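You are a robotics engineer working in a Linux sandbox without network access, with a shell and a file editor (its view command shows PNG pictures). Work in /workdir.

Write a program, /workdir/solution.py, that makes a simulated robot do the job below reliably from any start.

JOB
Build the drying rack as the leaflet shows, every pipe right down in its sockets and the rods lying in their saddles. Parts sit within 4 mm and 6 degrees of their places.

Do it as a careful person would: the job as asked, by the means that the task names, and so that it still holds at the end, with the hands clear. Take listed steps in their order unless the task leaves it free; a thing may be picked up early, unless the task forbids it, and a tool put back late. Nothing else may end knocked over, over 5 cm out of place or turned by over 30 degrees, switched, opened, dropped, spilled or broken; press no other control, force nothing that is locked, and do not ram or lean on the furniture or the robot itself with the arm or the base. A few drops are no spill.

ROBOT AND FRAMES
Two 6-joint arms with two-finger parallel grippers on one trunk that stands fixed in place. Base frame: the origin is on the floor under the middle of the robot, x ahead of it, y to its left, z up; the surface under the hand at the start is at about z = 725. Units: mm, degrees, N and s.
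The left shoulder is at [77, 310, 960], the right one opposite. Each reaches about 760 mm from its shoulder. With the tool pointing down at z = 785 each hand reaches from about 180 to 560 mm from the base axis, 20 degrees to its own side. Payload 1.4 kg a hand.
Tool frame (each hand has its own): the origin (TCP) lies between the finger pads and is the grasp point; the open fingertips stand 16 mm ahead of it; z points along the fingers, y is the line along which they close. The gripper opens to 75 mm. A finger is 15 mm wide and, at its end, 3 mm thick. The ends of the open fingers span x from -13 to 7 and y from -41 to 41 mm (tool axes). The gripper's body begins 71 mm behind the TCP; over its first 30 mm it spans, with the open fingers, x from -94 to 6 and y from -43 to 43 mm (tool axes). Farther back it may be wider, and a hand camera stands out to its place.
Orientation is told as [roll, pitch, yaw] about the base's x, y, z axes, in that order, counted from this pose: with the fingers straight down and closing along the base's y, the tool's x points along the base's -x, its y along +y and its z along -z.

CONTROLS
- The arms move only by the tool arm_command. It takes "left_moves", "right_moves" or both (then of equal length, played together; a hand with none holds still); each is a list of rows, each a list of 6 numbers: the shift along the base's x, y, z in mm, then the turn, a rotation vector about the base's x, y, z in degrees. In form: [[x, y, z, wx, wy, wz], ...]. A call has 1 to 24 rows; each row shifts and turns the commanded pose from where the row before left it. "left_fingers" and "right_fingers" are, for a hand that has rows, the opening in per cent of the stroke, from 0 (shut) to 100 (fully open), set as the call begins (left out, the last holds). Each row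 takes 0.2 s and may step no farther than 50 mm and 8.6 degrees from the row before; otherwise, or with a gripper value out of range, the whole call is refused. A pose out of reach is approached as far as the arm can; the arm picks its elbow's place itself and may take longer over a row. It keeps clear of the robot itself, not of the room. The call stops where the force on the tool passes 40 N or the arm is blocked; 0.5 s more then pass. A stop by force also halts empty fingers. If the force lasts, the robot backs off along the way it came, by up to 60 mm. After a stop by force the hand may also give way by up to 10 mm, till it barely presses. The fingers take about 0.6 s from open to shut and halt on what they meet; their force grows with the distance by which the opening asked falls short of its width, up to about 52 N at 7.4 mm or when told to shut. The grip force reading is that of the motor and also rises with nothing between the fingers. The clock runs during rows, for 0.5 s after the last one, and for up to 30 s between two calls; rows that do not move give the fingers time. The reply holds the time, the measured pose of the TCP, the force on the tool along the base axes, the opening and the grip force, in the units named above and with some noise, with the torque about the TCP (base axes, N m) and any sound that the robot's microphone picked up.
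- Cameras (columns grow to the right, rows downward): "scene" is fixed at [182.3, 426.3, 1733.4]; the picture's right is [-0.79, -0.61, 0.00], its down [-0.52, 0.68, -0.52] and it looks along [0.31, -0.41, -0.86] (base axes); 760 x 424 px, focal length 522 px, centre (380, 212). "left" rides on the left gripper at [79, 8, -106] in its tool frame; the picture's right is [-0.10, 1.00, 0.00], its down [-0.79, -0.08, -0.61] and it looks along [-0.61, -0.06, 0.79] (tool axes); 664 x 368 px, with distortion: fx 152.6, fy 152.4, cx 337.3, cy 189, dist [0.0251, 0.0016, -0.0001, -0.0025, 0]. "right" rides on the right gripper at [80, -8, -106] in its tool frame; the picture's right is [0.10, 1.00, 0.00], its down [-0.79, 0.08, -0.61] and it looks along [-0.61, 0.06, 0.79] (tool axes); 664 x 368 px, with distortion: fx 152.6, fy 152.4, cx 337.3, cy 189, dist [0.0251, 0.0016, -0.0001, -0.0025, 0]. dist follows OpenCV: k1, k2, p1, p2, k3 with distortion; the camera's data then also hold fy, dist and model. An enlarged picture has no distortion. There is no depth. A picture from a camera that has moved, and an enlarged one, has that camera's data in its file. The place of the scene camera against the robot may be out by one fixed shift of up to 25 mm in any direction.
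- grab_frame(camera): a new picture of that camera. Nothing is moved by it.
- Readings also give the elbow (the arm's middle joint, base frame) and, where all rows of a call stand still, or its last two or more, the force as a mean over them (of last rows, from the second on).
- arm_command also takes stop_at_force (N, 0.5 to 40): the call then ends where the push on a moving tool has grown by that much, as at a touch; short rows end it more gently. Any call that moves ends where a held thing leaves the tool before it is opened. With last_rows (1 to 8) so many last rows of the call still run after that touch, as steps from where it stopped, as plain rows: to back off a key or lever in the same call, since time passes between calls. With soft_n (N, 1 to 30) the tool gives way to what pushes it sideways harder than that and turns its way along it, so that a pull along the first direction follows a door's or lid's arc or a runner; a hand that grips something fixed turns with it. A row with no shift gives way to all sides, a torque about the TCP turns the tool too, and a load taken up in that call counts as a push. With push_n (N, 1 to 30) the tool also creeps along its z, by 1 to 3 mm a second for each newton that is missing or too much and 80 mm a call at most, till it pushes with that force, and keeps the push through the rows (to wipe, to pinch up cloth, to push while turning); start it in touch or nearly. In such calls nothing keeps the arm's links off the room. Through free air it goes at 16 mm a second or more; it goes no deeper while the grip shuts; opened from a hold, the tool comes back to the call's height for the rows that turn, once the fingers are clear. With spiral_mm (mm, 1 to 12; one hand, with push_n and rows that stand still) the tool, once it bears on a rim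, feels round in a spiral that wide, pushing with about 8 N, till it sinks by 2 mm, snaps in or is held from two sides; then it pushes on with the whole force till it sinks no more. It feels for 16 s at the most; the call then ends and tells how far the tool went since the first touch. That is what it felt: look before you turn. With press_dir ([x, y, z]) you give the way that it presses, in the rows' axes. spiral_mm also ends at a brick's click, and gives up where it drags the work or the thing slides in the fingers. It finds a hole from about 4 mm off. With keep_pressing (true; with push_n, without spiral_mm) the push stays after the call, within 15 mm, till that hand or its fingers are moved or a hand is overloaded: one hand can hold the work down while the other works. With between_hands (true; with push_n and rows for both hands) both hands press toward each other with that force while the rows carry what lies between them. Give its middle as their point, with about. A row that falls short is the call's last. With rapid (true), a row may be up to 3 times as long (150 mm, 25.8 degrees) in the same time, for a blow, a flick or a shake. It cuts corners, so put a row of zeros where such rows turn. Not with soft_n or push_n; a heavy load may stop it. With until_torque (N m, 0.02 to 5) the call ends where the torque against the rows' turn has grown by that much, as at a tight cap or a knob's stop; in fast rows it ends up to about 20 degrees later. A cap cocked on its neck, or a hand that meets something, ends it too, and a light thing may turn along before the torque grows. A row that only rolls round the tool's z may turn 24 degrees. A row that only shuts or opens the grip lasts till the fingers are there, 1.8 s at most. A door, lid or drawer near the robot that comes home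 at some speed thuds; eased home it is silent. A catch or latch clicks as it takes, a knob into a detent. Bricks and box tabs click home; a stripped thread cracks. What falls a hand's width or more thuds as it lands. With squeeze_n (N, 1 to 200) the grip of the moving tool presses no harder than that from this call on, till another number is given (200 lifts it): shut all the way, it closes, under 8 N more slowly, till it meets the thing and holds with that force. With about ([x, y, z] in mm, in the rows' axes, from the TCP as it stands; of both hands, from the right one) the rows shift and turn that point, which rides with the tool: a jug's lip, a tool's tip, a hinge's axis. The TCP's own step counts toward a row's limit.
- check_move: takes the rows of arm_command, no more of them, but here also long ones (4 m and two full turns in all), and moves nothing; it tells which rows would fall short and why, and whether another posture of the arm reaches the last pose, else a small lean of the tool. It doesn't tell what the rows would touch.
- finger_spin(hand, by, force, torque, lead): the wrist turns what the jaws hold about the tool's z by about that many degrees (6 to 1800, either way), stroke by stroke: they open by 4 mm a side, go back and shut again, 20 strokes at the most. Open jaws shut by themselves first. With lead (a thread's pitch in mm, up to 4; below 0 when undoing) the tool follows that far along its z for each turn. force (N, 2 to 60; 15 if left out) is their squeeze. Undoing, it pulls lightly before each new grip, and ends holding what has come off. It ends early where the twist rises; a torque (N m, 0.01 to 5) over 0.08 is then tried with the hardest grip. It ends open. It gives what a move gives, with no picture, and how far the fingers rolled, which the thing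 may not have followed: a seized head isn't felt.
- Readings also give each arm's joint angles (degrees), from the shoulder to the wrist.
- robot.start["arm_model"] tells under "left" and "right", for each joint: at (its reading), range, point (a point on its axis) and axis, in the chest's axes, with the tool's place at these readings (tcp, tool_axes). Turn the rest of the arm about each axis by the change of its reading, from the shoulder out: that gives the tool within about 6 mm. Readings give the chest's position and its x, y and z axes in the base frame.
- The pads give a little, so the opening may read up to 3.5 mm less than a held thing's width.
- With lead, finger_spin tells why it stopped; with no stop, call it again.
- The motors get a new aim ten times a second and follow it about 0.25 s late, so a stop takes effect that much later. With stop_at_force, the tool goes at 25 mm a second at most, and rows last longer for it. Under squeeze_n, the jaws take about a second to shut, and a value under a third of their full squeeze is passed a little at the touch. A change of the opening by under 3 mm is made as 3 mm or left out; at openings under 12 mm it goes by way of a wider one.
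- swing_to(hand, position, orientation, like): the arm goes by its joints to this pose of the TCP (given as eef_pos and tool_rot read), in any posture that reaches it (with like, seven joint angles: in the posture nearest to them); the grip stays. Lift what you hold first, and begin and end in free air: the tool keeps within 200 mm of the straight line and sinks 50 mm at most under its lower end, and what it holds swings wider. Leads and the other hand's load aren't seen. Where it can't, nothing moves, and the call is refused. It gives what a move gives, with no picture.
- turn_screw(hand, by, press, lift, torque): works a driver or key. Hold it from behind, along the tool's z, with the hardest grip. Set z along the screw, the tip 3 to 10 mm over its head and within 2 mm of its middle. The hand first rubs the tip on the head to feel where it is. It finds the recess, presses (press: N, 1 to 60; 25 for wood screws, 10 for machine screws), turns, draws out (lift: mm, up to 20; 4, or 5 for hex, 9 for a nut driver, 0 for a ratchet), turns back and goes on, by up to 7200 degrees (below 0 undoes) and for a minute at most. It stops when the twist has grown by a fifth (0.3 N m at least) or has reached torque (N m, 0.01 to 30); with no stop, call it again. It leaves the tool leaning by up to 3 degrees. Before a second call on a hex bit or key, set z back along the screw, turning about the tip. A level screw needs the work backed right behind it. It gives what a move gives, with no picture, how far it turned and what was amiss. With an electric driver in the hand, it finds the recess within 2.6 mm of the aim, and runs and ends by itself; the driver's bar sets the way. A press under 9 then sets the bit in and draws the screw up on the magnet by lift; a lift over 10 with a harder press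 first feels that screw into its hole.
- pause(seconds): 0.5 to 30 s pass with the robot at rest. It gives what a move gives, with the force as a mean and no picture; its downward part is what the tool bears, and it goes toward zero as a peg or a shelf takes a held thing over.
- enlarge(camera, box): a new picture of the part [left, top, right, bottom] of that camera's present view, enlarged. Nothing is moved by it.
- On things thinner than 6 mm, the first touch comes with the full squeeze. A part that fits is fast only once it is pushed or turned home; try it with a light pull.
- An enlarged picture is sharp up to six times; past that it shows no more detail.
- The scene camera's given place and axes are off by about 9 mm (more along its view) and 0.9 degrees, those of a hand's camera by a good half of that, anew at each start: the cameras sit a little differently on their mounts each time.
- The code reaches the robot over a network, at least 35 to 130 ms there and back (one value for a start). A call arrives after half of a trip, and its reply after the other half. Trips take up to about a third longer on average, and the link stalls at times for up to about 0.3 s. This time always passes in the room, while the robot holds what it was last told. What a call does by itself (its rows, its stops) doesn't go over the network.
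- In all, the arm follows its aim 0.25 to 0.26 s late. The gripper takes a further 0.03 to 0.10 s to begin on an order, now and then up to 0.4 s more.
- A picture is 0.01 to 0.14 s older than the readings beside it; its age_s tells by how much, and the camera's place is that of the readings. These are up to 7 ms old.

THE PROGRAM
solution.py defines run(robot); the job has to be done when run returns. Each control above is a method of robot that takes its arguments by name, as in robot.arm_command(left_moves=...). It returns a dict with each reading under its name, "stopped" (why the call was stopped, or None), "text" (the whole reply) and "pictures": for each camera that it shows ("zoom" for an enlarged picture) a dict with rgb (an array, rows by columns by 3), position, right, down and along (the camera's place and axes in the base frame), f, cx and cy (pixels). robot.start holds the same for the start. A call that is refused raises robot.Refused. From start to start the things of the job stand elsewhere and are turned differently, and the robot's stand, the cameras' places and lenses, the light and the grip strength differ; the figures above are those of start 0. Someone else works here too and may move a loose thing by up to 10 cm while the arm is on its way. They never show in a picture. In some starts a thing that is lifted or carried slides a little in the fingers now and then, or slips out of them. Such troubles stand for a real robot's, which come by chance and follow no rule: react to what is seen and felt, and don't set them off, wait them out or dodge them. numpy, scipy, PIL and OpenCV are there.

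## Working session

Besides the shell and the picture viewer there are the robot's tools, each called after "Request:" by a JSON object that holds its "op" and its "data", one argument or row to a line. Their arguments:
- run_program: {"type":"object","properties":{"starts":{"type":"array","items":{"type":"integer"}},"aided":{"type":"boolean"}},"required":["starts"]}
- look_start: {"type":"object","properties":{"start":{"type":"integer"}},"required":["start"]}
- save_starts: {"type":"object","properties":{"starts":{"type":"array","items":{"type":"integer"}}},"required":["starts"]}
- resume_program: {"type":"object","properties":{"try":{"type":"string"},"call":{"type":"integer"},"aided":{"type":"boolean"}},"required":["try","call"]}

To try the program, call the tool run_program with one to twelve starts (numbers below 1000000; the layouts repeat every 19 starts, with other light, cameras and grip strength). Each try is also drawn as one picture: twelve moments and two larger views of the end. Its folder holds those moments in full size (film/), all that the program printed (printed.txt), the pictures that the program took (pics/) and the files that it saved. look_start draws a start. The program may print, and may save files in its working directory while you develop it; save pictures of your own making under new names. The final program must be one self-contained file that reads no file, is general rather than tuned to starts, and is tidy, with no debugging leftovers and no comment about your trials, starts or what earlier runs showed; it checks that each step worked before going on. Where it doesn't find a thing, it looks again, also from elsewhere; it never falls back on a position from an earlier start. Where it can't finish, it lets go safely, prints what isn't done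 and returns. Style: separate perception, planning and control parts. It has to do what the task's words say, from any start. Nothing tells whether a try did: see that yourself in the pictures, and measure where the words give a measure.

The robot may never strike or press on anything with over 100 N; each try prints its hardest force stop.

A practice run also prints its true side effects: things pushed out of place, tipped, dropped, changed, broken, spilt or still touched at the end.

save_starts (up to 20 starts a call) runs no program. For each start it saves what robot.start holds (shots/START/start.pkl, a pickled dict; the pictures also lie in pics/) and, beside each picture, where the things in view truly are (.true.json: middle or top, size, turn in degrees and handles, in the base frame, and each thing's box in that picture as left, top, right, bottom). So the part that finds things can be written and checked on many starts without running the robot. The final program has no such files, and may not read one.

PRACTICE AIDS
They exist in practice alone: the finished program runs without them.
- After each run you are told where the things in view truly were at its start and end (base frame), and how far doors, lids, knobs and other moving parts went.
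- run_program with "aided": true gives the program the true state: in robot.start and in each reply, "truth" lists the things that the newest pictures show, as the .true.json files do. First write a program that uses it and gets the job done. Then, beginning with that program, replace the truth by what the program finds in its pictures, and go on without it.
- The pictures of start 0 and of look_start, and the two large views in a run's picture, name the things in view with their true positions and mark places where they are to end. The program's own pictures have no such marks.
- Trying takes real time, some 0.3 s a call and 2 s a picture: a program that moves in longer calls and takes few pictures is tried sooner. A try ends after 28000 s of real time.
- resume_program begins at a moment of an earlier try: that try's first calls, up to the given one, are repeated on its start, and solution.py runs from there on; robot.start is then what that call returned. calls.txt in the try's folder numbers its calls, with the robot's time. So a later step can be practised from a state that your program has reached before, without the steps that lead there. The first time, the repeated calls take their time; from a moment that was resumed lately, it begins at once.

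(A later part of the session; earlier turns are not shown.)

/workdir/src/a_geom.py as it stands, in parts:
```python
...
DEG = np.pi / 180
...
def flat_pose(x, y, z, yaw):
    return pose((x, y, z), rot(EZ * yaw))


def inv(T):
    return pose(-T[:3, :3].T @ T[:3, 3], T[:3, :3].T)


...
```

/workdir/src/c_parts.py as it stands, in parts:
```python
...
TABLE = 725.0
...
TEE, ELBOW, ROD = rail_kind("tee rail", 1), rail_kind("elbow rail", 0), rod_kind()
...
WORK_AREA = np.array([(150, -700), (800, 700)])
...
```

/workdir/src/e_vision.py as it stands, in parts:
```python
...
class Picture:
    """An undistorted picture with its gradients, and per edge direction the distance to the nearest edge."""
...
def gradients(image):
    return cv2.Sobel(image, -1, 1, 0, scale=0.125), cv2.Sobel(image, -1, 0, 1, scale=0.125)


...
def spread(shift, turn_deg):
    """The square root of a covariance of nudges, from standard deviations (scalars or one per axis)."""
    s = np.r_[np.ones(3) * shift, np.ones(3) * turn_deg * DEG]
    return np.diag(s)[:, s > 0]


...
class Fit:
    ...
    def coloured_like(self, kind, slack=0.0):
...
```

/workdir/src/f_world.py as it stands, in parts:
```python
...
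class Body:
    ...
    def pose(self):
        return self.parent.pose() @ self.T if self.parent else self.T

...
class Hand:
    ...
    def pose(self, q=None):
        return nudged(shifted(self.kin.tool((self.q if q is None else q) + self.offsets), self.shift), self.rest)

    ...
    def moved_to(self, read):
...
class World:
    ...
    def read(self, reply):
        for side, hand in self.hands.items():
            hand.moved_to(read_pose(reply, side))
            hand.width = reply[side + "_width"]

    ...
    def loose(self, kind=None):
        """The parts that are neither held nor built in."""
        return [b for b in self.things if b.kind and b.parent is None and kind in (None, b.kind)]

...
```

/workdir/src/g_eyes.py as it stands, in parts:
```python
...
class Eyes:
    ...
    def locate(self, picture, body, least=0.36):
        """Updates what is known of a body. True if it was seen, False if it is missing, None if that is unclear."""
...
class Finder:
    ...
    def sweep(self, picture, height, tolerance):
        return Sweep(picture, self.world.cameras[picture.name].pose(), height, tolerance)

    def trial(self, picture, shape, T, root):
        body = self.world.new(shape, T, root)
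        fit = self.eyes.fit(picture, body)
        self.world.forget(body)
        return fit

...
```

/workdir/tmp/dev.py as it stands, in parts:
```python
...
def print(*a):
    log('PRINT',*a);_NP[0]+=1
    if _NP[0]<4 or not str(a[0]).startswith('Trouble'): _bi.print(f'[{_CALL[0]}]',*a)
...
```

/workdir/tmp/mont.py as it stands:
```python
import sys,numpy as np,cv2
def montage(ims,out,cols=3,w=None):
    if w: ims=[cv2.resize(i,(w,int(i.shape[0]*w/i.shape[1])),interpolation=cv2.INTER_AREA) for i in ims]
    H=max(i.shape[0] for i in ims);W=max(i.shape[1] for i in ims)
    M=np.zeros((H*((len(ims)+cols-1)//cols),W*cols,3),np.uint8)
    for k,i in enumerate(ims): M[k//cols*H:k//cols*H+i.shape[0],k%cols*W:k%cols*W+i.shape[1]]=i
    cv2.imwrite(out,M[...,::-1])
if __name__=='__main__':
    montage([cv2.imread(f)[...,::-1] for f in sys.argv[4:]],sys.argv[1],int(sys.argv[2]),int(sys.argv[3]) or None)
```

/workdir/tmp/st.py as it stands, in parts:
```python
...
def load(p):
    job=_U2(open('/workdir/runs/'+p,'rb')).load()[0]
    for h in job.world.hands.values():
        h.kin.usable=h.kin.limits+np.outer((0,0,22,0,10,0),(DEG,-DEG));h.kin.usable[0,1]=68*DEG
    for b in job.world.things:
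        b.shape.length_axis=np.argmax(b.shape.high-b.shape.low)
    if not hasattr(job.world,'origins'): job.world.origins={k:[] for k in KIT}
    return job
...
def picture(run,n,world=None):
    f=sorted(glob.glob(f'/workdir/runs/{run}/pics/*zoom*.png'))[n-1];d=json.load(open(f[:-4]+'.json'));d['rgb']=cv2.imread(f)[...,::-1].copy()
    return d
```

View /tmp/m.jpg

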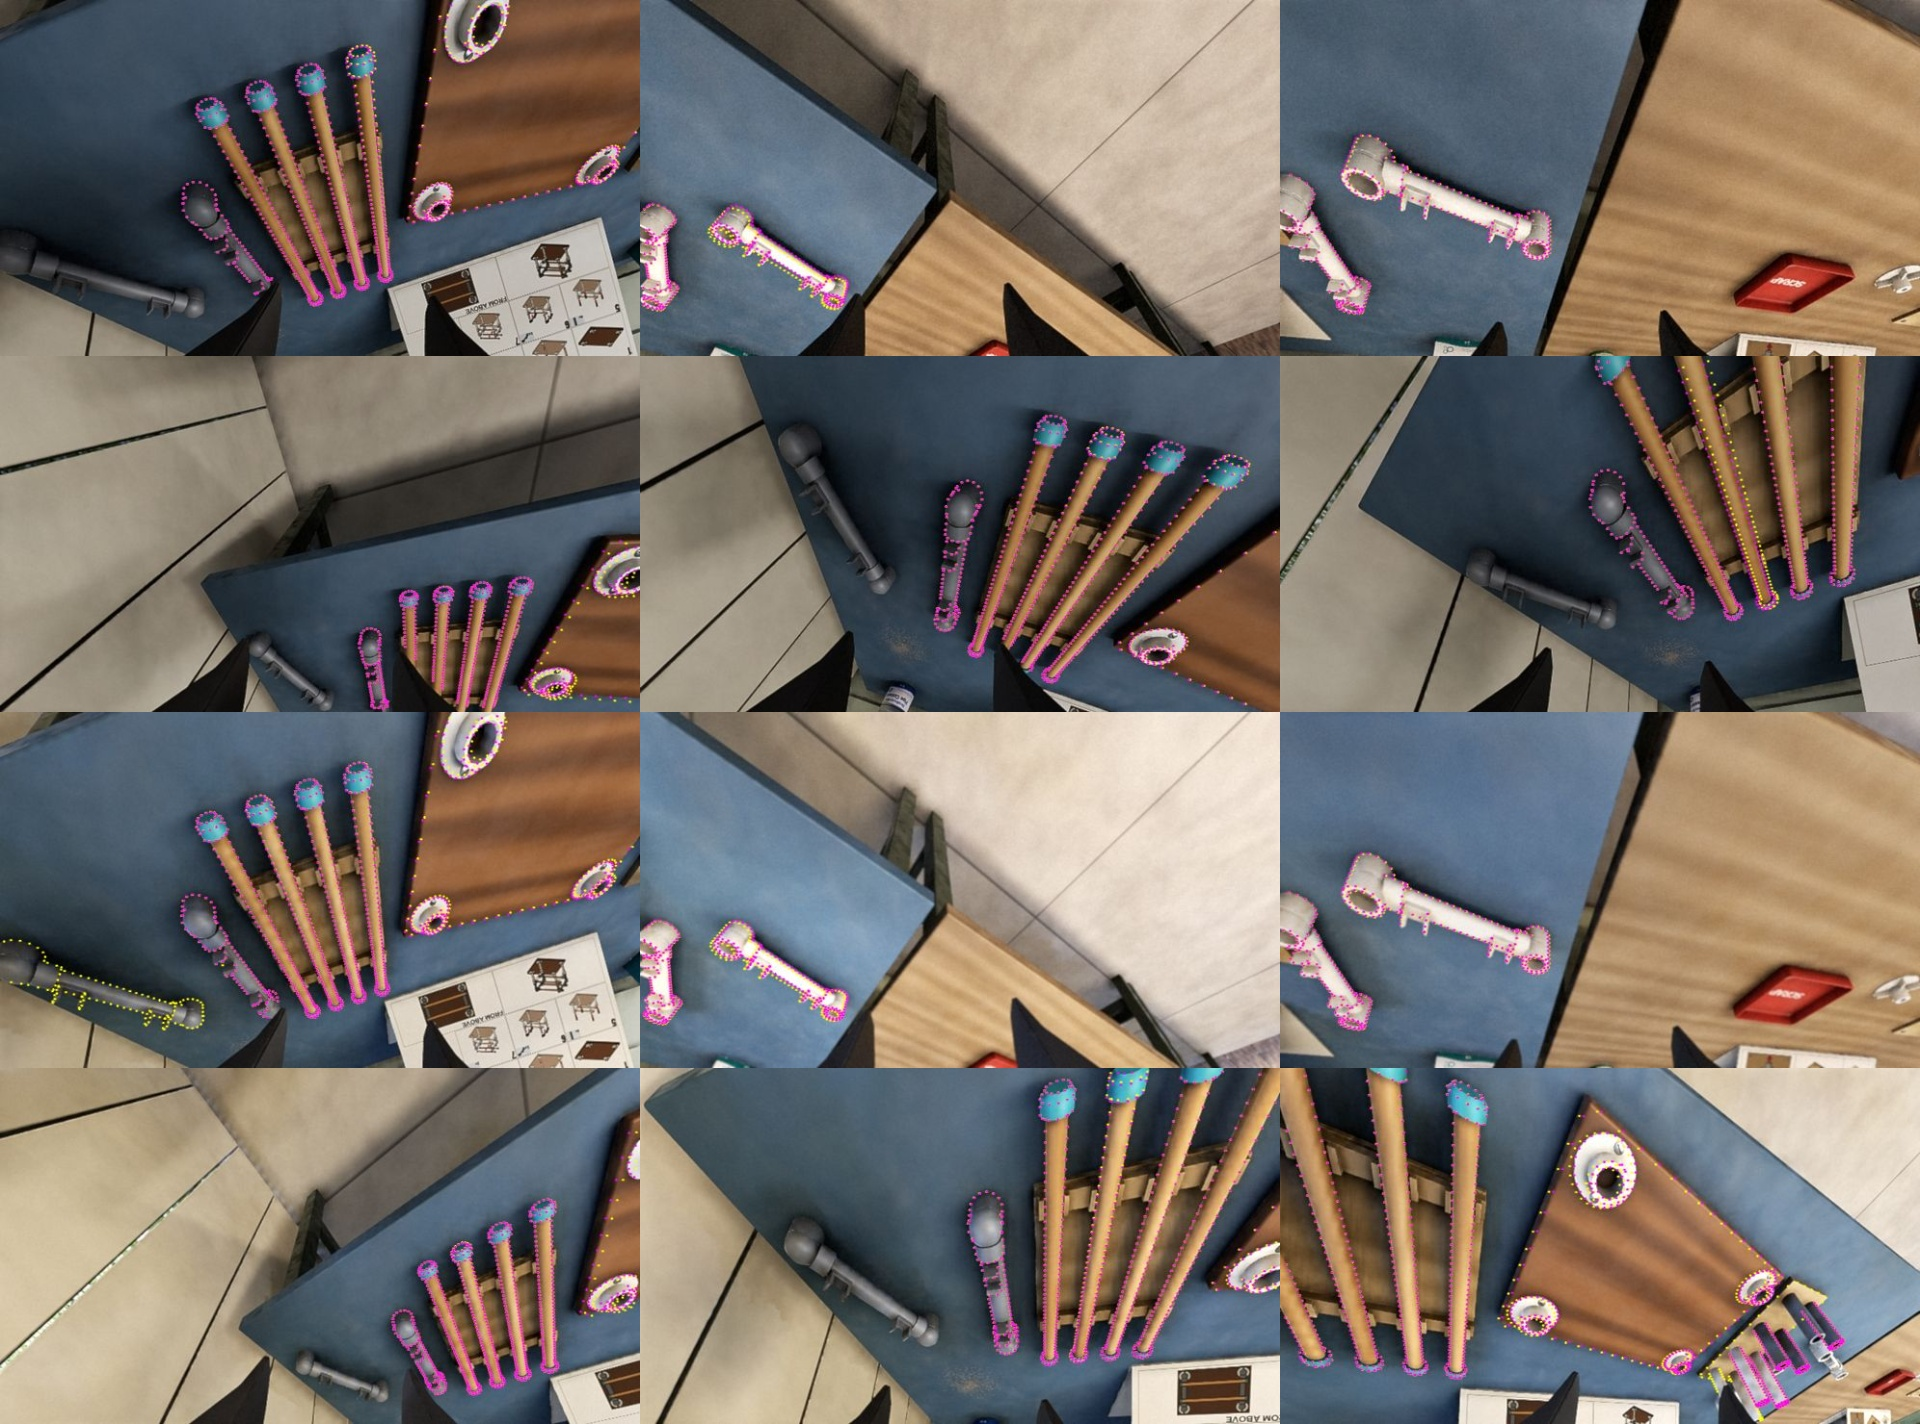

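```bash
cd /workdir; sed -n 1,245p src/e_vision.py; sed -n 1,92p src/g_eyes.py
```

```text
# ======================================================================================
# Perception 1: fitting the edges of known shapes to a picture.
# ======================================================================================

class Picture:
    """An undistorted picture with its gradients, and per edge direction the distance to the nearest edge."""

    def __init__(self, data):
        self.rgb, self.f = data["rgb"], data["f"]
        self.centre = np.array([data["cx"], data["cy"]]) - 0.5
        self.read = camera_pose(data)
        self.size = np.array(self.rgb.shape[1::-1])
        self.level = level = (self.rgb.astype(np.float32) + 6) / np.float32(np.percentile(self.rgb[::4, ::4], 98) + 6)
        self.light = cv2.GaussianBlur(level * level, (0, 0), 1.0)
        self.gx, self.gy = gradients(self.light)
        self.tone = cv2.GaussianBlur(15 * np.sqrt(level), (0, 0), 1.0)

    def project(self, V):
        """Pixels of points given in the camera's frame."""
        return self.f * V[..., :2] / np.maximum(V[..., 2:], 5) + self.centre

    def edge_points(self):
        """The pixels on edges, and for each the angle of the direction in which the picture brightens."""
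        gx, gy = gradients(self.tone)
        xx, yy, xy = (gx * gx).sum(2), (gy * gy).sum(2), (gx * gy).sum(2)
        angle, size = 0.5 * np.arctan2(2 * xy, xx - yy), np.sqrt(xx + yy)
        angle += np.pi * (gx.sum(2) * np.cos(angle) + gy.sum(2) * np.sin(angle) < 0)
        dx, dy = [(400 * size * f(angle)).astype(np.int16) for f in (np.cos, np.sin)]
        floor = 400 * max(0.13, 3.2 * float(np.median(size[::3, ::3])))
        rows, cols = np.nonzero(cv2.Canny(dx, dy, floor, 1.6 * floor, L2gradient=True))
        return np.c_[cols, rows], angle[rows, cols]

    def maps(self):
        return edge_maps(*self.edge_points, self.size)

    def edge_distance(self, uv, normal_angle, bright):
        """Distance in pixels from each point to an edge of its direction; NaN outside the picture."""
        px = np.rint(uv).astype(int)
        u, v = np.clip(px[..., 0], 0, self.size[0] - 1), np.clip(px[..., 1], 0, self.size[1] - 1)
        distance = np.minimum(self.maps[map_index(normal_angle, bright), v, u] * np.float32(0.25),
                              self.maps[map_index(normal_angle, False), v, u] * np.float32(0.25) + 1)
        return np.where((u == px[..., 0]) & (v == px[..., 1]), distance, np.nan)

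    def nearest_edge(self, uv, normal, bright, reach):
        """Offset along the normal to the best edge within reach, and that edge's quality from 0 to 1."""
        k = np.arange(-reach - 3, reach + 3.1, 0.5)
        X = (uv[:, None] + k[None, :, None] * normal[:, None]).astype(np.float32)
        gx, gy, light = [cv2.remap(g, X[..., 0], X[..., 1], cv2.INTER_CUBIC, borderMode=cv2.BORDER_REPLICATE)
                         for g in (self.gx, self.gy, self.light)]
        nx, ny = normal[:, 0, None, None], normal[:, 1, None, None]
        across, sideways = gx * nx + gy * ny, np.linalg.norm(gx * ny - gy * nx, axis=2)
        size = np.linalg.norm(across, axis=2)
        here, before, after = size[:, 6:-6], size[:, 5:-7], size[:, 7:-5]
        shading = np.maximum((across[:, 6:-6] * (across[:, :-12] + across[:, 12:])).sum(2) / (2 * here + 1e-9), 0)
        contrast = np.maximum(here - shading, 0) * 3.75 / np.maximum(light[:, 6:-6].mean(2), 1e-3) ** 0.75
        peak = (here >= before) & (here > after) & (sideways[:, 6:-6] < 0.45 * here) & (contrast > 0.09)
        quality = peak * np.where((across[:, 6:-6].sum(2) > 0) | ~bright[:, None], 1, 0.6) * contrast / (contrast + 0.2)
        k = k[6:-6]
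        best = np.arange(len(uv)), (quality * np.exp(-0.5 * (k / (0.7 * reach)) ** 2)).argmax(1)
        bend = np.minimum(before[best] - 2 * here[best] + after[best], -1e-9)
        return k[best[1]] + np.clip(0.25 * (before[best] - after[best]) / bend, -0.5, 0.5), quality[best]


def edge_maps(pixels, angles, size):
    """Quarter pixels to the nearest edge. Maps 0..15: edges that brighten toward that direction; 16..23: either way."""
    maps = []
    for k in range(16):
        near = pixels[np.abs(wrap(angles - k * np.pi / 8)) < 20 * DEG]
        blank = np.ones(size[::-1], np.uint8)
        blank[near[:, 1], near[:, 0]] = 0
        maps.append(np.minimum(cv2.distanceTransform(blank, cv2.DIST_L2, 3) * 4, 255).astype(np.uint8))
    return np.array(maps + [np.minimum(maps[k], maps[k + 8]) for k in range(8)])


def map_index(normal_angle, bright):
    k = np.rint(normal_angle * 8 / np.pi).astype(int) % 16
    return np.where(bright, k, 16 + k % 8)


def gradients(image):
    return cv2.Sobel(image, -1, 1, 0, scale=0.125), cv2.Sobel(image, -1, 0, 1, scale=0.125)


def camera_pose(data):
    return pose(data["position"], orthonormal(np.array([data["right"], data["down"], data["along"]]).T))


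def spread(shift, turn_deg):
    """The square root of a covariance of nudges, from standard deviations (scalars or one per axis)."""
    s = np.r_[np.ones(3) * shift, np.ones(3) * turn_deg * DEG]
    return np.diag(s)[:, s > 0]


def about(root, lever):
    """The same spread where its turns go about a point at lever from the frame's origin."""
    return np.vstack([root[:3] - cross(root[3:].T, np.tile(lever, (root.shape[1], 1))).T, root[3:]])


def root_of(cov):
    values, vectors = np.linalg.eigh(cov)
    keep = values > 1e-11
    return vectors[:, keep] * np.sqrt(values[keep])


class Fit:
    """Finds the pose T of a shape in a picture's camera frame.

    guess and root are the prior: a pose and the square root of the covariance of its nudges. blockers lists
    (shape, pose in the camera's frame, margin). score tells what share of the count of visible edge samples was
    matched; weakest is that share among the edges along the shape's length or among the others, whichever is less.
    """

    def __init__(self, picture, shape, guess, root, blockers=()):
        self.picture, self.shape, self.guess, self.root, self.blockers = picture, shape, guess, root, blockers
        self.T, self.z, self.score, self.weakest, self.count = guess, np.zeros(root.shape[1]), 0.0, 0.0, 0
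        self.info, self.pull, self.share = np.zeros((6, 6)), np.zeros(6), 0.0

    def visible(self, rows, border):
        """Those rows whose points lie in the picture, widened by border, and behind no blocker."""
        uv = self.picture.project(rows[:, :3])
        rows = rows[(uv > -border).all(1) & (uv < self.picture.size - 1 + border).all(1) & (rows[:, 2] > 25)]
        for shape, W, margin in self.blockers:
            if len(rows):
                back = inv(W)
                rows = rows[~shape.hides(back[:3, 3], apply(back, rows[:, :3]), margin)]
        return rows

    def good(self, least=0.4):
        return self.count >= 25 and self.score >= least and self.weakest >= least / 2

    def merit(self):
        return 0.75 * self.score + 0.25 * self.weakest

    def shows(self, kind, share=1.0):
        """Whether this is a part of that kind; the clearer its shape, the more shade is allowed. share lowers the bar."""
        return (self.good(0.38) and self.share > 0.35 and self.merit() > share * kind.merit
                and self.coloured_like(kind, np.clip((self.merit() - kind.merit) / 0.12, 0, 1)))

    def coloured_like(self, kind, slack=0.0):
        facing = unit(inv(self.T)[:3, 3] * (1, 1, 0))
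        patches = [(np.linspace(0.05, 0.7, 10), kind.radius), (np.linspace(0.945, 0.965, 3), CAP_R)]
        for ((dark, light), (blue, red)), (along, radius) in zip(kind.colours, patches):
            skin = apply(self.T, np.r_[-along, along][:, None] * EZ * kind.half + facing * radius)
            u, v = np.rint(self.picture.project(self.visible(skin, -1))).astype(int).T
            rgb = self.picture.level[v, u]
            brightness, hue = rgb.mean(1), np.log(rgb[:, 0] / rgb[:, 2])
            right = (dark * (1 - 0.5 * slack) < brightness) & (brightness < light)
            right &= (blue - 0.2 * slack < hue) & (hue < red + 0.2 * slack)
            if right.sum() <= 0.6 * len(rgb):
                return False
        return True

    def samples(self, T, border=-3, spacing=5.0):
        """Visible edge samples: points from the shape's origin in camera axes, tangents, normals, brightness;
        and what share of all its samples they are."""
        pic, eye = self.picture, inv(T)[:3, 3]
        e = self.shape.edges(eye, np.clip(spacing * np.linalg.norm(eye) / pic.f, 1.5, 6))
        E = np.hstack([apply(T, e[:, :3]), e[:, 3:6] @ T[:3, :3].T, e[:, 6:9] @ T[:3, :3].T, e[:, 9:]])
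        E = self.visible(E, border)
        uv = pic.project(E[:, :3])
        tangent = unit(pic.project(E[:, :3] + 0.1 * E[:, 3:6]) - uv)
        normal = np.c_[-tangent[:, 1], tangent[:, 0]]
        normal *= np.where(((pic.project(E[:, :3] + 0.1 * E[:, 6:9]) - uv) * normal).sum(1) < 0, -1, 1)[:, None]
        return E[:, :3] - T[:3, 3], E[:, 3:6], normal, E[:, 9], len(E) / max(len(e), 1)

    def refine(self, z, reaches):
        """Gauss-Newton on the distances to nearby edges, from the prior's coordinates z."""
        pic = self.picture
        for reach in reaches:
            T = nudged(self.guess, self.root @ z)
            P, tangent, normal, bright, share = self.samples(T)
            if len(P) < 10:
                return dict(T=T, z=z, score=0.0, weakest=0.0, count=0, share=0.0)
            V = P + T[:3, 3]
            soft = np.where(bright > 1, 1.7, 1.0)
            gap, quality = pic.nearest_edge(pic.project(V) + normal * (soft[:, None] - 1), normal, bright > 0, reach)
            slope = np.c_[normal, -(normal * V[:, :2]).sum(1) / V[:, 2]] * (pic.f / V[:, 2:])
            full = np.hstack([slope, cross(P, slope)])
            J, step = full @ self.root, np.zeros(len(z))
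            for width in reach * np.array([1.0, 0.7, 0.5, 0.45, 0.45]):
                weight = quality / (1 + ((gap - J @ step) / width / soft) ** 2) ** 2 / ((0.3 * reach + 0.6) * soft) ** 2
                step = np.linalg.solve(J.T @ (J * weight[:, None]) + np.eye(len(z)), J.T @ (weight * gap) - z)
            z = z + step
        hit = np.minimum(quality / 0.5, 1) * np.exp(-0.5 * ((gap - J @ step) / (0.8 * soft)) ** 2)
        along = np.abs(tangent @ T[:3, self.shape.length_axis]) > 0.9
        weakest = min([hit.mean()] + [hit[group].mean() for group in (along, ~along) if group.sum() >= 12])
        return dict(T=nudged(self.guess, self.root @ z), z=z, score=float(hit.mean()), weakest=weakest, count=len(hit),
                    share=share, info=full.T @ (full * weight[:, None]), pull=full.T @ (weight * (gap - J @ step)))

    def candidates(self, count):
        """Distinct well-matching values of z, by an annealed random search over the prior."""
        pic, rng = self.picture, np.random.default_rng(0)
        P, _, normal, bright, _ = self.samples(self.guess, border=25)
        if len(P) < 10:
            return []
        pick = rng.permutation(len(P))[:140]
        P, bright, angle = P[pick], bright[pick] > 0, np.arctan2(normal[pick, 1], normal[pick, 0])

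        def pixels(Z):
            X = Z @ self.root.T
            turned = cross(X[:, None, 3:], P[None])
            return pic.project(P + turned + 0.5 * cross(X[:, None, 3:], turned) + self.guess[:3, 3] + X[:, None, :3])

        def cost(Z, width):
            d = pic.edge_distance(pixels(Z), angle, bright)
            miss = np.where(np.isnan(d), 0.7, np.minimum(d / width, 1)).mean(1)
            return miss + 0.003 * (Z * Z).sum(1)

        n = len(self.z)
        moves = (pixels(np.eye(n) * 0.1) - pixels(np.zeros((1, n)))).reshape(n, -1) * 10 / np.sqrt(len(P))
        axes, sizes, _ = np.linalg.svd(moves, full_matrices=False)
        width = float(np.clip(sizes[0] / 3, 4, 30))
        Z = rng.normal(size=(int(np.clip(sizes[0] * 70, 300, 2500)), n)) * 1.3 * np.where(sizes > width, 1, 0.6) @ axes.T
        while True:
            Z = Z[np.argsort(cost(Z, width))]
            best = []
            while len(Z) and len(best) < 12:
                best.append(Z[0])
                Z = Z[np.linalg.norm((Z - Z[0]) @ axes * sizes, axis=1) > max(0.7 * width, 3)]
            Z = np.array(best)
            if width <= 2.5:
                return list(Z[:count])
            width = max(width * 0.7, 2.5)
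            for scale in (0.5, 0.25):
                noise = rng.normal(size=(len(Z), 25, n)) * np.minimum(scale * width / np.maximum(sizes, 1e-6), 0.6)
                noise[:, 0] = 0
                tried = Z[:, None] + noise @ axes.T
                Z = tried[np.arange(len(Z)), cost(tried.reshape(-1, n), width).reshape(len(Z), -1).argmin(1)]

    def slid_along(self, z):
        """Values of z at which the shape is slid along its length, so that its ends may match as well as its sides."""
        T = nudged(self.guess, self.root @ z)
        P, _, normal, bright, _ = self.samples(T)
        step = np.linalg.lstsq(self.root, np.r_[T[:3, self.shape.length_axis], 0, 0, 0], rcond=1e-4)[0]
        if len(P) < 10 or not step.any():
            return []
        shifts = np.linspace(-4, 4, 33) / max(np.linalg.norm(step), 0.12)
        uv = self.picture.project(P + T[:3, 3] + shifts[:, None, None] * (self.root @ step)[:3])
        distances = self.picture.edge_distance(uv, np.arctan2(normal[:, 1], normal[:, 0]), bright > 0)
        return [z + step * shifts[np.nan_to_num(np.minimum(distances, 3), nan=2).mean(1).argmin()]]

    def solve(self):
        """Tries the guess first, and searches the whole prior if that does not fit well enough."""
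# ======================================================================================
# Perception 3: taking pictures and locating known things in them.
# ======================================================================================

class Eyes:
    def __init__(self, robot, world):
        self.robot, self.world, self.lenses = robot, world, robot.start["pictures"]

    def pixels(self, name, points):
        """Where points of the room lie in a camera's plain picture."""
        lens, V = self.lenses[name], apply(inv(self.world.cameras[name].pose()), points)
        xy = V[:, :2] / np.maximum(V[:, 2:], 0.3 * np.linalg.norm(V, axis=1, keepdims=True))
        k1, k2 = lens.get("dist", (0, 0))[:2]
        r2 = (xy * xy).sum(1, keepdims=True)
        return lens["f"] * xy * (1 + k1 * r2 + k2 * r2 * r2) + (lens["cx"], lens["cy"])

    def take(self, name, points, margin=8.0):
        """An enlarged picture that holds these points."""
        size = np.array(self.lenses[name]["rgb"].shape[1::-1])
        uv = np.clip(self.pixels(name, points), 0, size)
        half = size * np.clip(((np.ptp(uv, axis=0) + 2 * margin) / size).max(), 1 / 6, 1 if name == "scene" else 0.75) / 2
        middle = np.clip((uv.min(0) + uv.max(0)) / 2, half, size - half)
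        box = [int(round(v)) for v in np.r_[middle - half, middle + half]]
        picture = Picture(self.robot.enlarge(camera=name, box=box)["pictures"]["zoom"])
        picture.name = name
        if name in self.world.hands:
            hand = self.world.hands[name]
            hand.moved_to(picture.read @ inv(hand.read_mount))
        return picture

    def blockers(self, name, skip):
        """What may hide things from a camera, in its frame."""
        back = inv(self.world.cameras[name].pose())
        found = [(body.shape, back @ body.pose(), 1.2) for body in self.world.things if body not in skip]
        for side, hand in self.world.hands.items():
            own = side == name
            if hand.fingers not in skip:
                found.append((gripper_shape(hand.width, not own), back @ hand.pose(), 1.2 if own else 5))
            if not own:
                found.append((arm_shape(hand.joint_points()), back, 10))
        return found

    def fit(self, picture, body, doubt=None):
        """Fits one body, starting from what is known of it; doubt adds to that uncertainty, in its parent's axes."""
        camera = self.world.cameras[picture.name]
        guess, cov = self.world.prior(camera, body)
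        far = np.linalg.norm(guess[:3, 3])
        deep = np.r_[unit(guess[:3, 3]) * 0.003 * far, 0, 0, 0]
        noise = spread(0.12 + 0.00015 * far, 0.12) ** 2 + np.outer(deep, deep)
        if doubt is not None:
            doubt = both((guess @ inv(body.T))[:3, :3]) @ doubt
            cov = cov + doubt @ doubt.T
        fit = Fit(picture, body.shape, guess, root_of(cov + noise), self.blockers(picture.name, [body])).solve()
        soften = np.linalg.inv(np.eye(6) + fit.info @ noise)
        fit.info, fit.pull = soften @ fit.info, soften @ fit.pull
        return fit

    def accept(self, fit, body):
        camera = self.world.cameras[fit.picture.name]
        self.world.observe(camera, body, fit.T, fit.info, fit.pull)
        body.seen_from.add((fit.picture.name, *np.rint(fit.picture.read[:3, 3] / 60)))

    def locate(self, picture, body, least=0.36):
        """Updates what is known of a body. True if it was seen, False if it is missing, None if that is unclear."""
        detail = picture.f / np.linalg.norm(self.world.relative(self.world.cameras[picture.name], body)[0][:3, 3])
        if detail < 0.45:
            return None
        fit = self.fit(picture, body)
        if fit.count >= 25 and not (fit.good(0.6) and fit.weakest > 0.45 and fit.z @ fit.z < 16):
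            doubt = self.world.doubt(body)
            moved = self.fit(picture, body, doubt)
            bar = 0 if isinstance(body.parent, Hand) else body.kind.merit if body.kind else 0.5
            gain = moved.score + moved.weakest - fit.score - fit.weakest + 0.004 * (fit.z @ fit.z - moved.z @ moved.z)
            ample = moved.count > 0.7 * fit.count or moved.count * moved.score > 1.5 * fit.count * fit.score
            if moved.good(least) and moved.merit() > bar and ample and gain > 0.12:
                self.world.loosen(body, doubt)
                fit = moved
        if fit.good(least) or fit.score > 0.58 and fit.count >= 60:
            self.accept(fit, body)
            return True if fit.good(least) and fit.count * fit.score > 22 else None
        return False if detail > 0.58 and fit.count >= (25 if fit.share > 0.6 else 120) else None

    def look(self, name, bodies, points=None, margin=8.0):
        """Locates the bodies in one new picture of them, or of the points; tells for each what locate does."""
        if points is None:
            points = np.vstack([apply(body.pose(), body.shape.corners) for body in bodies])
        picture = self.take(name, points, margin)
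        return [self.locate(picture, body) for body in bodies]

    def shown(self, name, points):
        """The share of these points that a camera would see past the arms."""
        camera, lens = self.world.cameras[name].pose(), self.lenses[name]
```

```bash
cd /workdir; cat tmp/st.py; ls runs/031_start278/pics | sed -n '40,64p' | tr '\n' ' '; cat runs/031_start278/pics/$(ls runs/031_start278/pics | grep json | sed -n 30p); sed -n 50,62p runs/031_start278/calls.txt | cut -c1-200; grep -n "class Kind" -A22 src/c_parts.py; grep -n "= Kind(" -A2 src/c_parts.py; sed -n 1,75p src/f_world.py; grep -ln "pics" tmp/*.py
```

```text
import sys,os
os.chdir('/tmp')
import glob
for _f in sorted(glob.glob('/workdir/src/[a-y]_*.py')): exec(compile(open(_f).read(),_f,'exec'))
_src=open('/workdir/tmp/dev.py').read()
import pickle,time
np.set_printoptions(precision=2,suppress=True,linewidth=200)
U6=np.r_[1,1,1,DEG,DEG,DEG]
_W=[None]
exec(_src[_src.index('def _known'):_src.index('_JOB=[None]')])
class _U2(_U):
    def find_class(self,m,n): return globals()[n] if m in('solution','__main__','program') and n in globals() else super().find_class(m,n)
def load(p):
    job=_U2(open('/workdir/runs/'+p,'rb')).load()[0]
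    for h in job.world.hands.values():
        h.kin.usable=h.kin.limits+np.outer((0,0,22,0,10,0),(DEG,-DEG));h.kin.usable[0,1]=68*DEG
    for b in job.world.things:
        b.shape.length_axis=np.argmax(b.shape.high-b.shape.low)
    if not hasattr(job.world,'origins'): job.world.origins={k:[] for k in KIT}
    return job
import json
def picture(run,n,world=None):
    f=sorted(glob.glob(f'/workdir/runs/{run}/pics/*zoom*.png'))[n-1];d=json.load(open(f[:-4]+'.json'));d['rgb']=cv2.imread(f)[...,::-1].copy()
    return d
038_zoom.png 041_zoom.json 041_zoom.png 045_zoom.json 045_zoom.png 048_zoom.json 048_zoom.png 052_zoom.json 052_zoom.png 055_zoom.json 055_zoom.png 059_zoom.json 059_zoom.png 062_zoom.json 062_zoom.png 066_zoom.json 066_zoom.png 068_zoom.json 068_zoom.png 072_zoom.json 072_zoom.png 074_zoom.json 074_zoom.png 077_zoom.json 077_zoom.png {"position": [219.0, -413.0, 1066.5], "right": [0.3084, 0.9311, -0.1946], "down": [0.6396, -0.0516, 0.767], "along": [0.7041, -0.361, -0.6115], "f": 291.6, "cx": 342.0, "cy": 347.3, "age_s": 0.042}50 141.7 s arm_command
51 141.9 s enlarge
52 147.4 s arm_command
53 149.6 s arm_command
54 149.7 s enlarge
55 154.1 s arm_command
56 154.2 s enlarge
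57 159.3 s arm_command
58 159.5 s enlarge
59 167.1 s enlarge
60 176.6 s arm_command
61 176.7 s enlarge
62 187.5 s arm_command
29:class Kind:
30-    """A sort of part. colours are those of its middle and of any end caps; its first rest is the one in which the kit is
31-    laid out; spots are the places along z to grip it at, and twins the turns after which it looks the same.
32-    merit is what a fit must reach to tell such a part from other things; a plain shape needs more.
33-    feet are the mouths of the sockets with which a rail stands on two pipes."""
34-
35-    def __init__(self, name, shape, colours, radius, half, rests, spots, spins, feet=()):
36-        self.name, self.shape, self.colours, self.radius, self.half = name, shape, colours, radius, half
37-        self.rests, self.spots, self.spins = rests, spots, spins
38-        self.feet = np.reshape(feet, (-1, 3))
39-        self.merit = 0.54 if len(shape.solids) == 1 else 0.44
40-        self.twins = np.array([pose(R=rot(EZ * spin * DEG) @ rot(EX * flip)) for flip in (0, np.pi)
41-                               for spin in (range(0, 360, 10) if spins else [0])])
42-        tubes = [s for s in shape.solids if isinstance(s, Tube)]
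43-        self.balls = np.array([(*p, s.radius, 10) for s in tubes for p in np.linspace(s.a, s.b, int(s.length / 14) + 2)])
44-
45-
46-def pipe_kind(name, length, colour):
47-    h = length / 2
48-    shape = Shape(Tube((0, 0, -h), (0, 0, h), PIPE_R, bores=(BORE_R, BORE_R), bright=colour is WHITE))
49-    rests = [Rest(pose((0, 0, h + 12)), 0, False), Rest(pose((0, 0, h)), 0), Rest(shifted(LEVEL, EZ * PIPE_R), np.pi)]
50-    return Kind(name, shape, [colour], PIPE_R, h, rests, (h - 14, h - 22, h - 32, 0), True)
51-
# ======================================================================================
# Perception 2: one Kalman filter over the arms' errors, the cameras' mounts and all poses.
# ======================================================================================

def lever_matrix(r):
    """Takes the nudge of a frame to that of a frame fixed to it at the offset r."""
    A = np.eye(6)
    A[:3, 3:] = [[0, r[2], -r[1]], [-r[2], 0, r[0]], [r[1], -r[0], 0]]
    return A


def both(R):
    return np.kron(np.eye(2), R)


class Body:
    """Something whose pose is known, with an uncertainty, in its parent's frame."""

    def __init__(self, world, shape, T, root, parent=None, kind=None):
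        self.world, self.shape, self.T, self.parent, self.kind = world, shape, T, parent, kind
        self.cells, self.seen_from, self.holder = world.add(self, root @ root.T), set(), None

    def pose(self):
        return self.parent.pose() @ self.T if self.parent else self.T

    def jacobian(self):
        H = np.zeros((6, len(self.world.cov)))
        if self.parent:
            above = self.parent.pose()
            H = lever_matrix(above[:3, :3] @ self.T[:3, 3]) @ self.parent.jacobian()
        H[:, self.cells] = both(above[:3, :3]) if self.parent else np.eye(6)
        return H

    def correct(self, x):
        self.T = nudged(self.T, x)


class Hand:
    """The true pose of a tool: the joint readings plus fixed offsets, a fixed shift that leaves the TCP nearly
    right straight ahead of the shoulder, and a rest that changes with the posture."""

    OFFSETS = np.array([0.4, 0.5, 0.4, 2.7, 1.8, 3.0]) * DEG
    REST = spread(1.2, 0.33)

    def __init__(self, world, start, side):
        self.world, self.side, self.kin, self.parent = world, side, Kinematics(start, side), None
        self.offsets, self.shift, self.rest, self.width = np.zeros(6), np.zeros(3), np.zeros(6), STROKE
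        self.q = self.kin.solve(read_pose(start, side))
        ahead = self.kin.solve(pose((450, self.kin.points[0, 1], TABLE + 40), TOOL_DOWN))
        root = np.diag(np.r_[self.OFFSETS, 2, 2, 2.5, np.diag(self.REST)])
        root[6:9, :6] = -self.kin.jacobian(ahead)[:3] * self.OFFSETS
        self.cells = world.add(self, root @ root.T)
        self.read_mount = inv(read_pose(start, side)) @ camera_pose(start["pictures"][side])
        self.camera = Body(world, None, self.read_mount, both(self.read_mount[:3, :3]) @ spread((3.3, 3.3, 9), 0.38), self)
        self.fingers = Body(world, None, np.eye(4), spread(0.1, 0.1), self)

    def pose(self, q=None):
        return nudged(shifted(self.kin.tool((self.q if q is None else q) + self.offsets), self.shift), self.rest)

    def joint_points(self, q=None):
        return self.kin.chain((self.q if q is None else q) + self.offsets)[2] + self.shift

    def joints_for(self, T):
        """The readings at which the tool truly has the pose T."""
        return self.kin.solve(shifted(nudged(T, -self.rest), -self.shift)) - self.offsets

    def joints_for_many(self, T):
        """Roughly the same for an array of poses, and by how many mm the arm could still stretch."""
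        q, stretch = self.kin.solve_many(pose(-self.shift) @ T)
        return q - self.offsets, stretch

    def jacobian(self):
        H = np.zeros((6, len(self.world.cov)))
        H[:, self.cells] = np.hstack([self.kin.jacobian(self.q + self.offsets), np.eye(6)[:, :3], np.eye(6)])
        return H
tmp/an8.py
tmp/st.py
tmp/truth.py
```

```bash
cd /workdir; cat > tmp/t30.py <<'E'
exec(open('/workdir/tmp/st.py').read())
def setup(run,n,job):
    w=job.world;pic=Picture(picture(run,n))
    pos=pic.read[:3,3]
    name='scene' if pos[2]>1500 else 'right'
    pic.name=name
    if name!='scene':
        h=w.hands[name];h.moved_to(pic.read@inv(h.read_mount))
    return pic
if __name__=='__main__':
  run,st=sys.argv[1:3]
  for n in map(int,sys.argv[3:]):
    job=load(f'{run}/{st}.pkl');w=job.world;F=job.worker.finder;E=job.eyes
    pic=setup(run,n,job)
    E.locate(pic,w.base)
    for b in w.loose(ROD)+w.loose(ELBOW): E.locate(pic,b)
    cam=w.cameras[pic.name].pose();rest=ELBOW.rests[0]
    true=np.array([538,-621.5])
    t=time.time()
    poses=F.sweep(pic,TABLE+rest.T[2,3],6).poses(ELBOW.shape,rest.T,rest.period,WORK_AREA,8)
    print(n,'f',round(pic.f),'dist',round(np.linalg.norm(cam[:3,3]-(538,-621,747))),'floor',round(3.2*float(np.median(np.hypot(*[np.linalg.norm(g,axis=2) for g in gradients(pic.tone)]))),2),[(i,T[:2,3].round()) for i,T in enumerate(poses) if np.linalg.norm(T[:2,3]-true)<30],len(poses),round(time.time()-t,1))
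    T=flat_pose(*true,TABLE,0)@rest.T
    best=None
    for yaw in (-63,27):
        T=flat_pose(*true,TABLE,yaw*DEG)@rest.T
        f=F.trial(pic,ELBOW.shape,T,spread((7,7,1),(1,1,3)))
        if best is None or f.score>best.score: best=f;y=yaw
    f=best;print('    yaw',y,f's{f.score:.2f} w{f.weakest:.2f} n{f.count} sh{f.share:.2f}',f.coloured_like(ELBOW),(cam@f.T)[:3,3])
    im=pic.rgb.copy();uv,_=pic.edge_points;im[uv[:,1],uv[:,0]]=(255,255,0)
    cv2.imwrite(f'/tmp/e_{run}_{n}.jpg',im[...,::-1])
E
ls runs/031_start278/*.pkl runs/031_start297/*.pkl | head -3; ls runs/031_start297/s1*.pkl; (OMP_NUM_THREADS=1 python3 tmp/t30.py 031_start278 s107 14 15 24 27 28 38 40 41 43 > /tmp/a.txt 2>&1 &  OMP_NUM_THREADS=1 python3 tmp/t30.py 031_start297 s112 23 26 27 > /tmp/b.txt 2>&1; wait); cat /tmp/a.txt /tmp/b.txt; grep "elbow rail#2" runs/031_start297/log.txt | head; grep -n "^DARK\|^GREY\|WHITE =\|WHITE, " src/c_parts.py; sed -n 245,262p src/e_vision.py; python3 tmp/mont.py /tmp/m.jpg 2 900 /tmp/e_031_start278_{24,28,41}.jpg /tmp/e_031_start297_27.jpg
```

```text
runs/031_start278/s107.pkl
runs/031_start278/s122.pkl
runs/031_start278/s140.pkl
runs/031_start297/s112.pkl
runs/031_start297/s127.pkl
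runs/031_start297/s147.pkl
runs/031_start297/s161.pkl
runs/031_start297/s184.pkl
runs/031_start297/s198.pkl
14 f 278 dist 425 floor 0.4 [(6, array([ 538., -620.]))] 8 1.4
    yaw 27 s0.55 w0.46 n56 sh0.47 True [ 539.91 -622.23  746.99]
15 f 277 dist 441 floor 0.41 [] 8 0.8
    yaw 27 s0.44 w0.42 n43 sh0.35 True [ 541.48 -625.19  747.38]
24 f 292 dist 440 floor 0.39 [(3, array([ 542., -624.]))] 8 2.1
    yaw 27 s0.33 w0.28 n113 sh0.93 True [ 539.53 -622.2   746.8 ]
27 f 292 dist 497 floor 0.24 [(5, array([ 542., -620.]))] 8 0.6
    yaw 27 s0.33 w0.19 n116 sh0.97 True [ 536.31 -614.31  746.67]
28 f 284 dist 397 floor 0.33 [(1, array([ 538., -624.]))] 8 1.2
    yaw 27 s0.40 w0.36 n119 sh1.00 True [ 539.2  -622.32  747.64]
38 f 251 dist 466 floor 0.46 [(2, array([ 542., -620.]))] 8 0.9
    yaw 27 s0.36 w0.31 n107 sh0.92 True [ 540.77 -621.55  747.18]
40 f 273 dist 565 floor 0.31 [] 8 1.7
    yaw 27 s0.31 w0.30 n24 sh0.20 False [ 538.36 -621.78  747.02]
41 f 301 dist 417 floor 0.32 [(4, array([ 542., -624.]))] 8 0.9
    yaw 27 s0.29 w0.28 n123 sh1.00 True [ 539.96 -622.61  747.31]
43 f 285 dist 500 floor 0.27 [] 8 0.7
    yaw 27 s0.33 w0.19 n114 sh0.97 False [ 538.32 -621.35  746.99]
23 f 290 dist 442 floor 0.39 [(5, array([ 538., -624.]))] 8 3.1
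    yaw 27 s0.35 w0.34 n113 sh0.93 True [ 536.57 -622.63  746.63]
26 f 282 dist 504 floor 0.23 [] 8 1.3
    yaw 27 s0.29 w0.25 n119 sh1.00 False [ 535.26 -621.91  746.8 ]
27 f 311 dist 391 floor 0.36 [(1, array([ 538., -624.]))] 8 0.8
    yaw 27 s0.39 w0.34 n120 sh1.00 True [ 536.64 -622.32  747.12]
[66 185s] CONFIRM? elbow rail#24 [343.1  64.7 748.3] [0. 1. 0.]
[69 208s]    v33 l f279 elbow rail#24 s0.36 w0.31 n167 sh1.00 z4.6 d[ 12.6  -7.8  10.9  -0.2 -12.2   1.1]
[69 208s]    v33 NEW elbow rail#24 s0.36 w0.31 [355.8  56.8 759.2]
[71 213s]    v34 l f284 elbow rail#24 s0.13 w0.02 n121 sh1.00 z0.3 d[-0.3 -0.1  0.6  0.5  0.   0.3]
[74 222s]    v35 l f281 elbow rail#24 s0.17 w0.02 n112 sh1.00 z0.5 d[ 0.4  0.2  0.1 -0.1  0.  -0.1]
[74 222s]    FORGET elbow rail#24 [353.6  56.8 759.4]
[769 1484s] CONFIRM? elbow rail#24 [426.6 -71.  778.5] [-0.2 -1.   0. ]
[771 1504s]    v213 r f281 elbow rail#24 s0.21 w0.12 n123 sh0.94 z1.9 d[  7.7 -12.2   3.6  -0.1   2.1  -0.7]
[774 1514s]    v214 r f280 elbow rail#24 s0.26 w0.06 n117 sh1.00 z1.6 d[-0.8 21.3 -7.4  0.4 -1.2 -0.6]
[774 1514s]    FORGET elbow rail#24 [426.6 -71.  778.5]
17:WHITE, GREY = ((0.55, 9), (-0.45, 0.45)), ((0.05, 0.7), (-0.8, 0.4))
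        """Tries the guess first, and searches the whole prior if that does not fit well enough."""
        best = self.refine(self.z, (6, 4, 2.5, 2))
        if best["score"] < 0.62 or best["weakest"] < 0.4:
            found = [best] + [self.refine(z, (4, 2.5)) for z in self.candidates(4) + self.slid_along(best["z"])]
            most = max(f["count"] for f in found) + 1
            best = max(found, key=lambda f: (0.75 * f["score"] + 0.25 * f["weakest"]) * (f["count"] / most) ** 0.3
                       - 0.002 * f["z"] @ f["z"])
            best = self.refine(best["z"], (3, 2, 2))
        self.__dict__.update(best)
        return self


@functools.cache
def template(shape, direction):
    """A sample of the edges that a shape shows toward a direction."""
    rows = shape.edges(unit(np.array(direction) + 0.01) * 600, 3.0)
    return rows[np.linspace(0, len(rows) - 1, int(np.clip(len(rows) / 4, 60, 140))).astype(int)]
```

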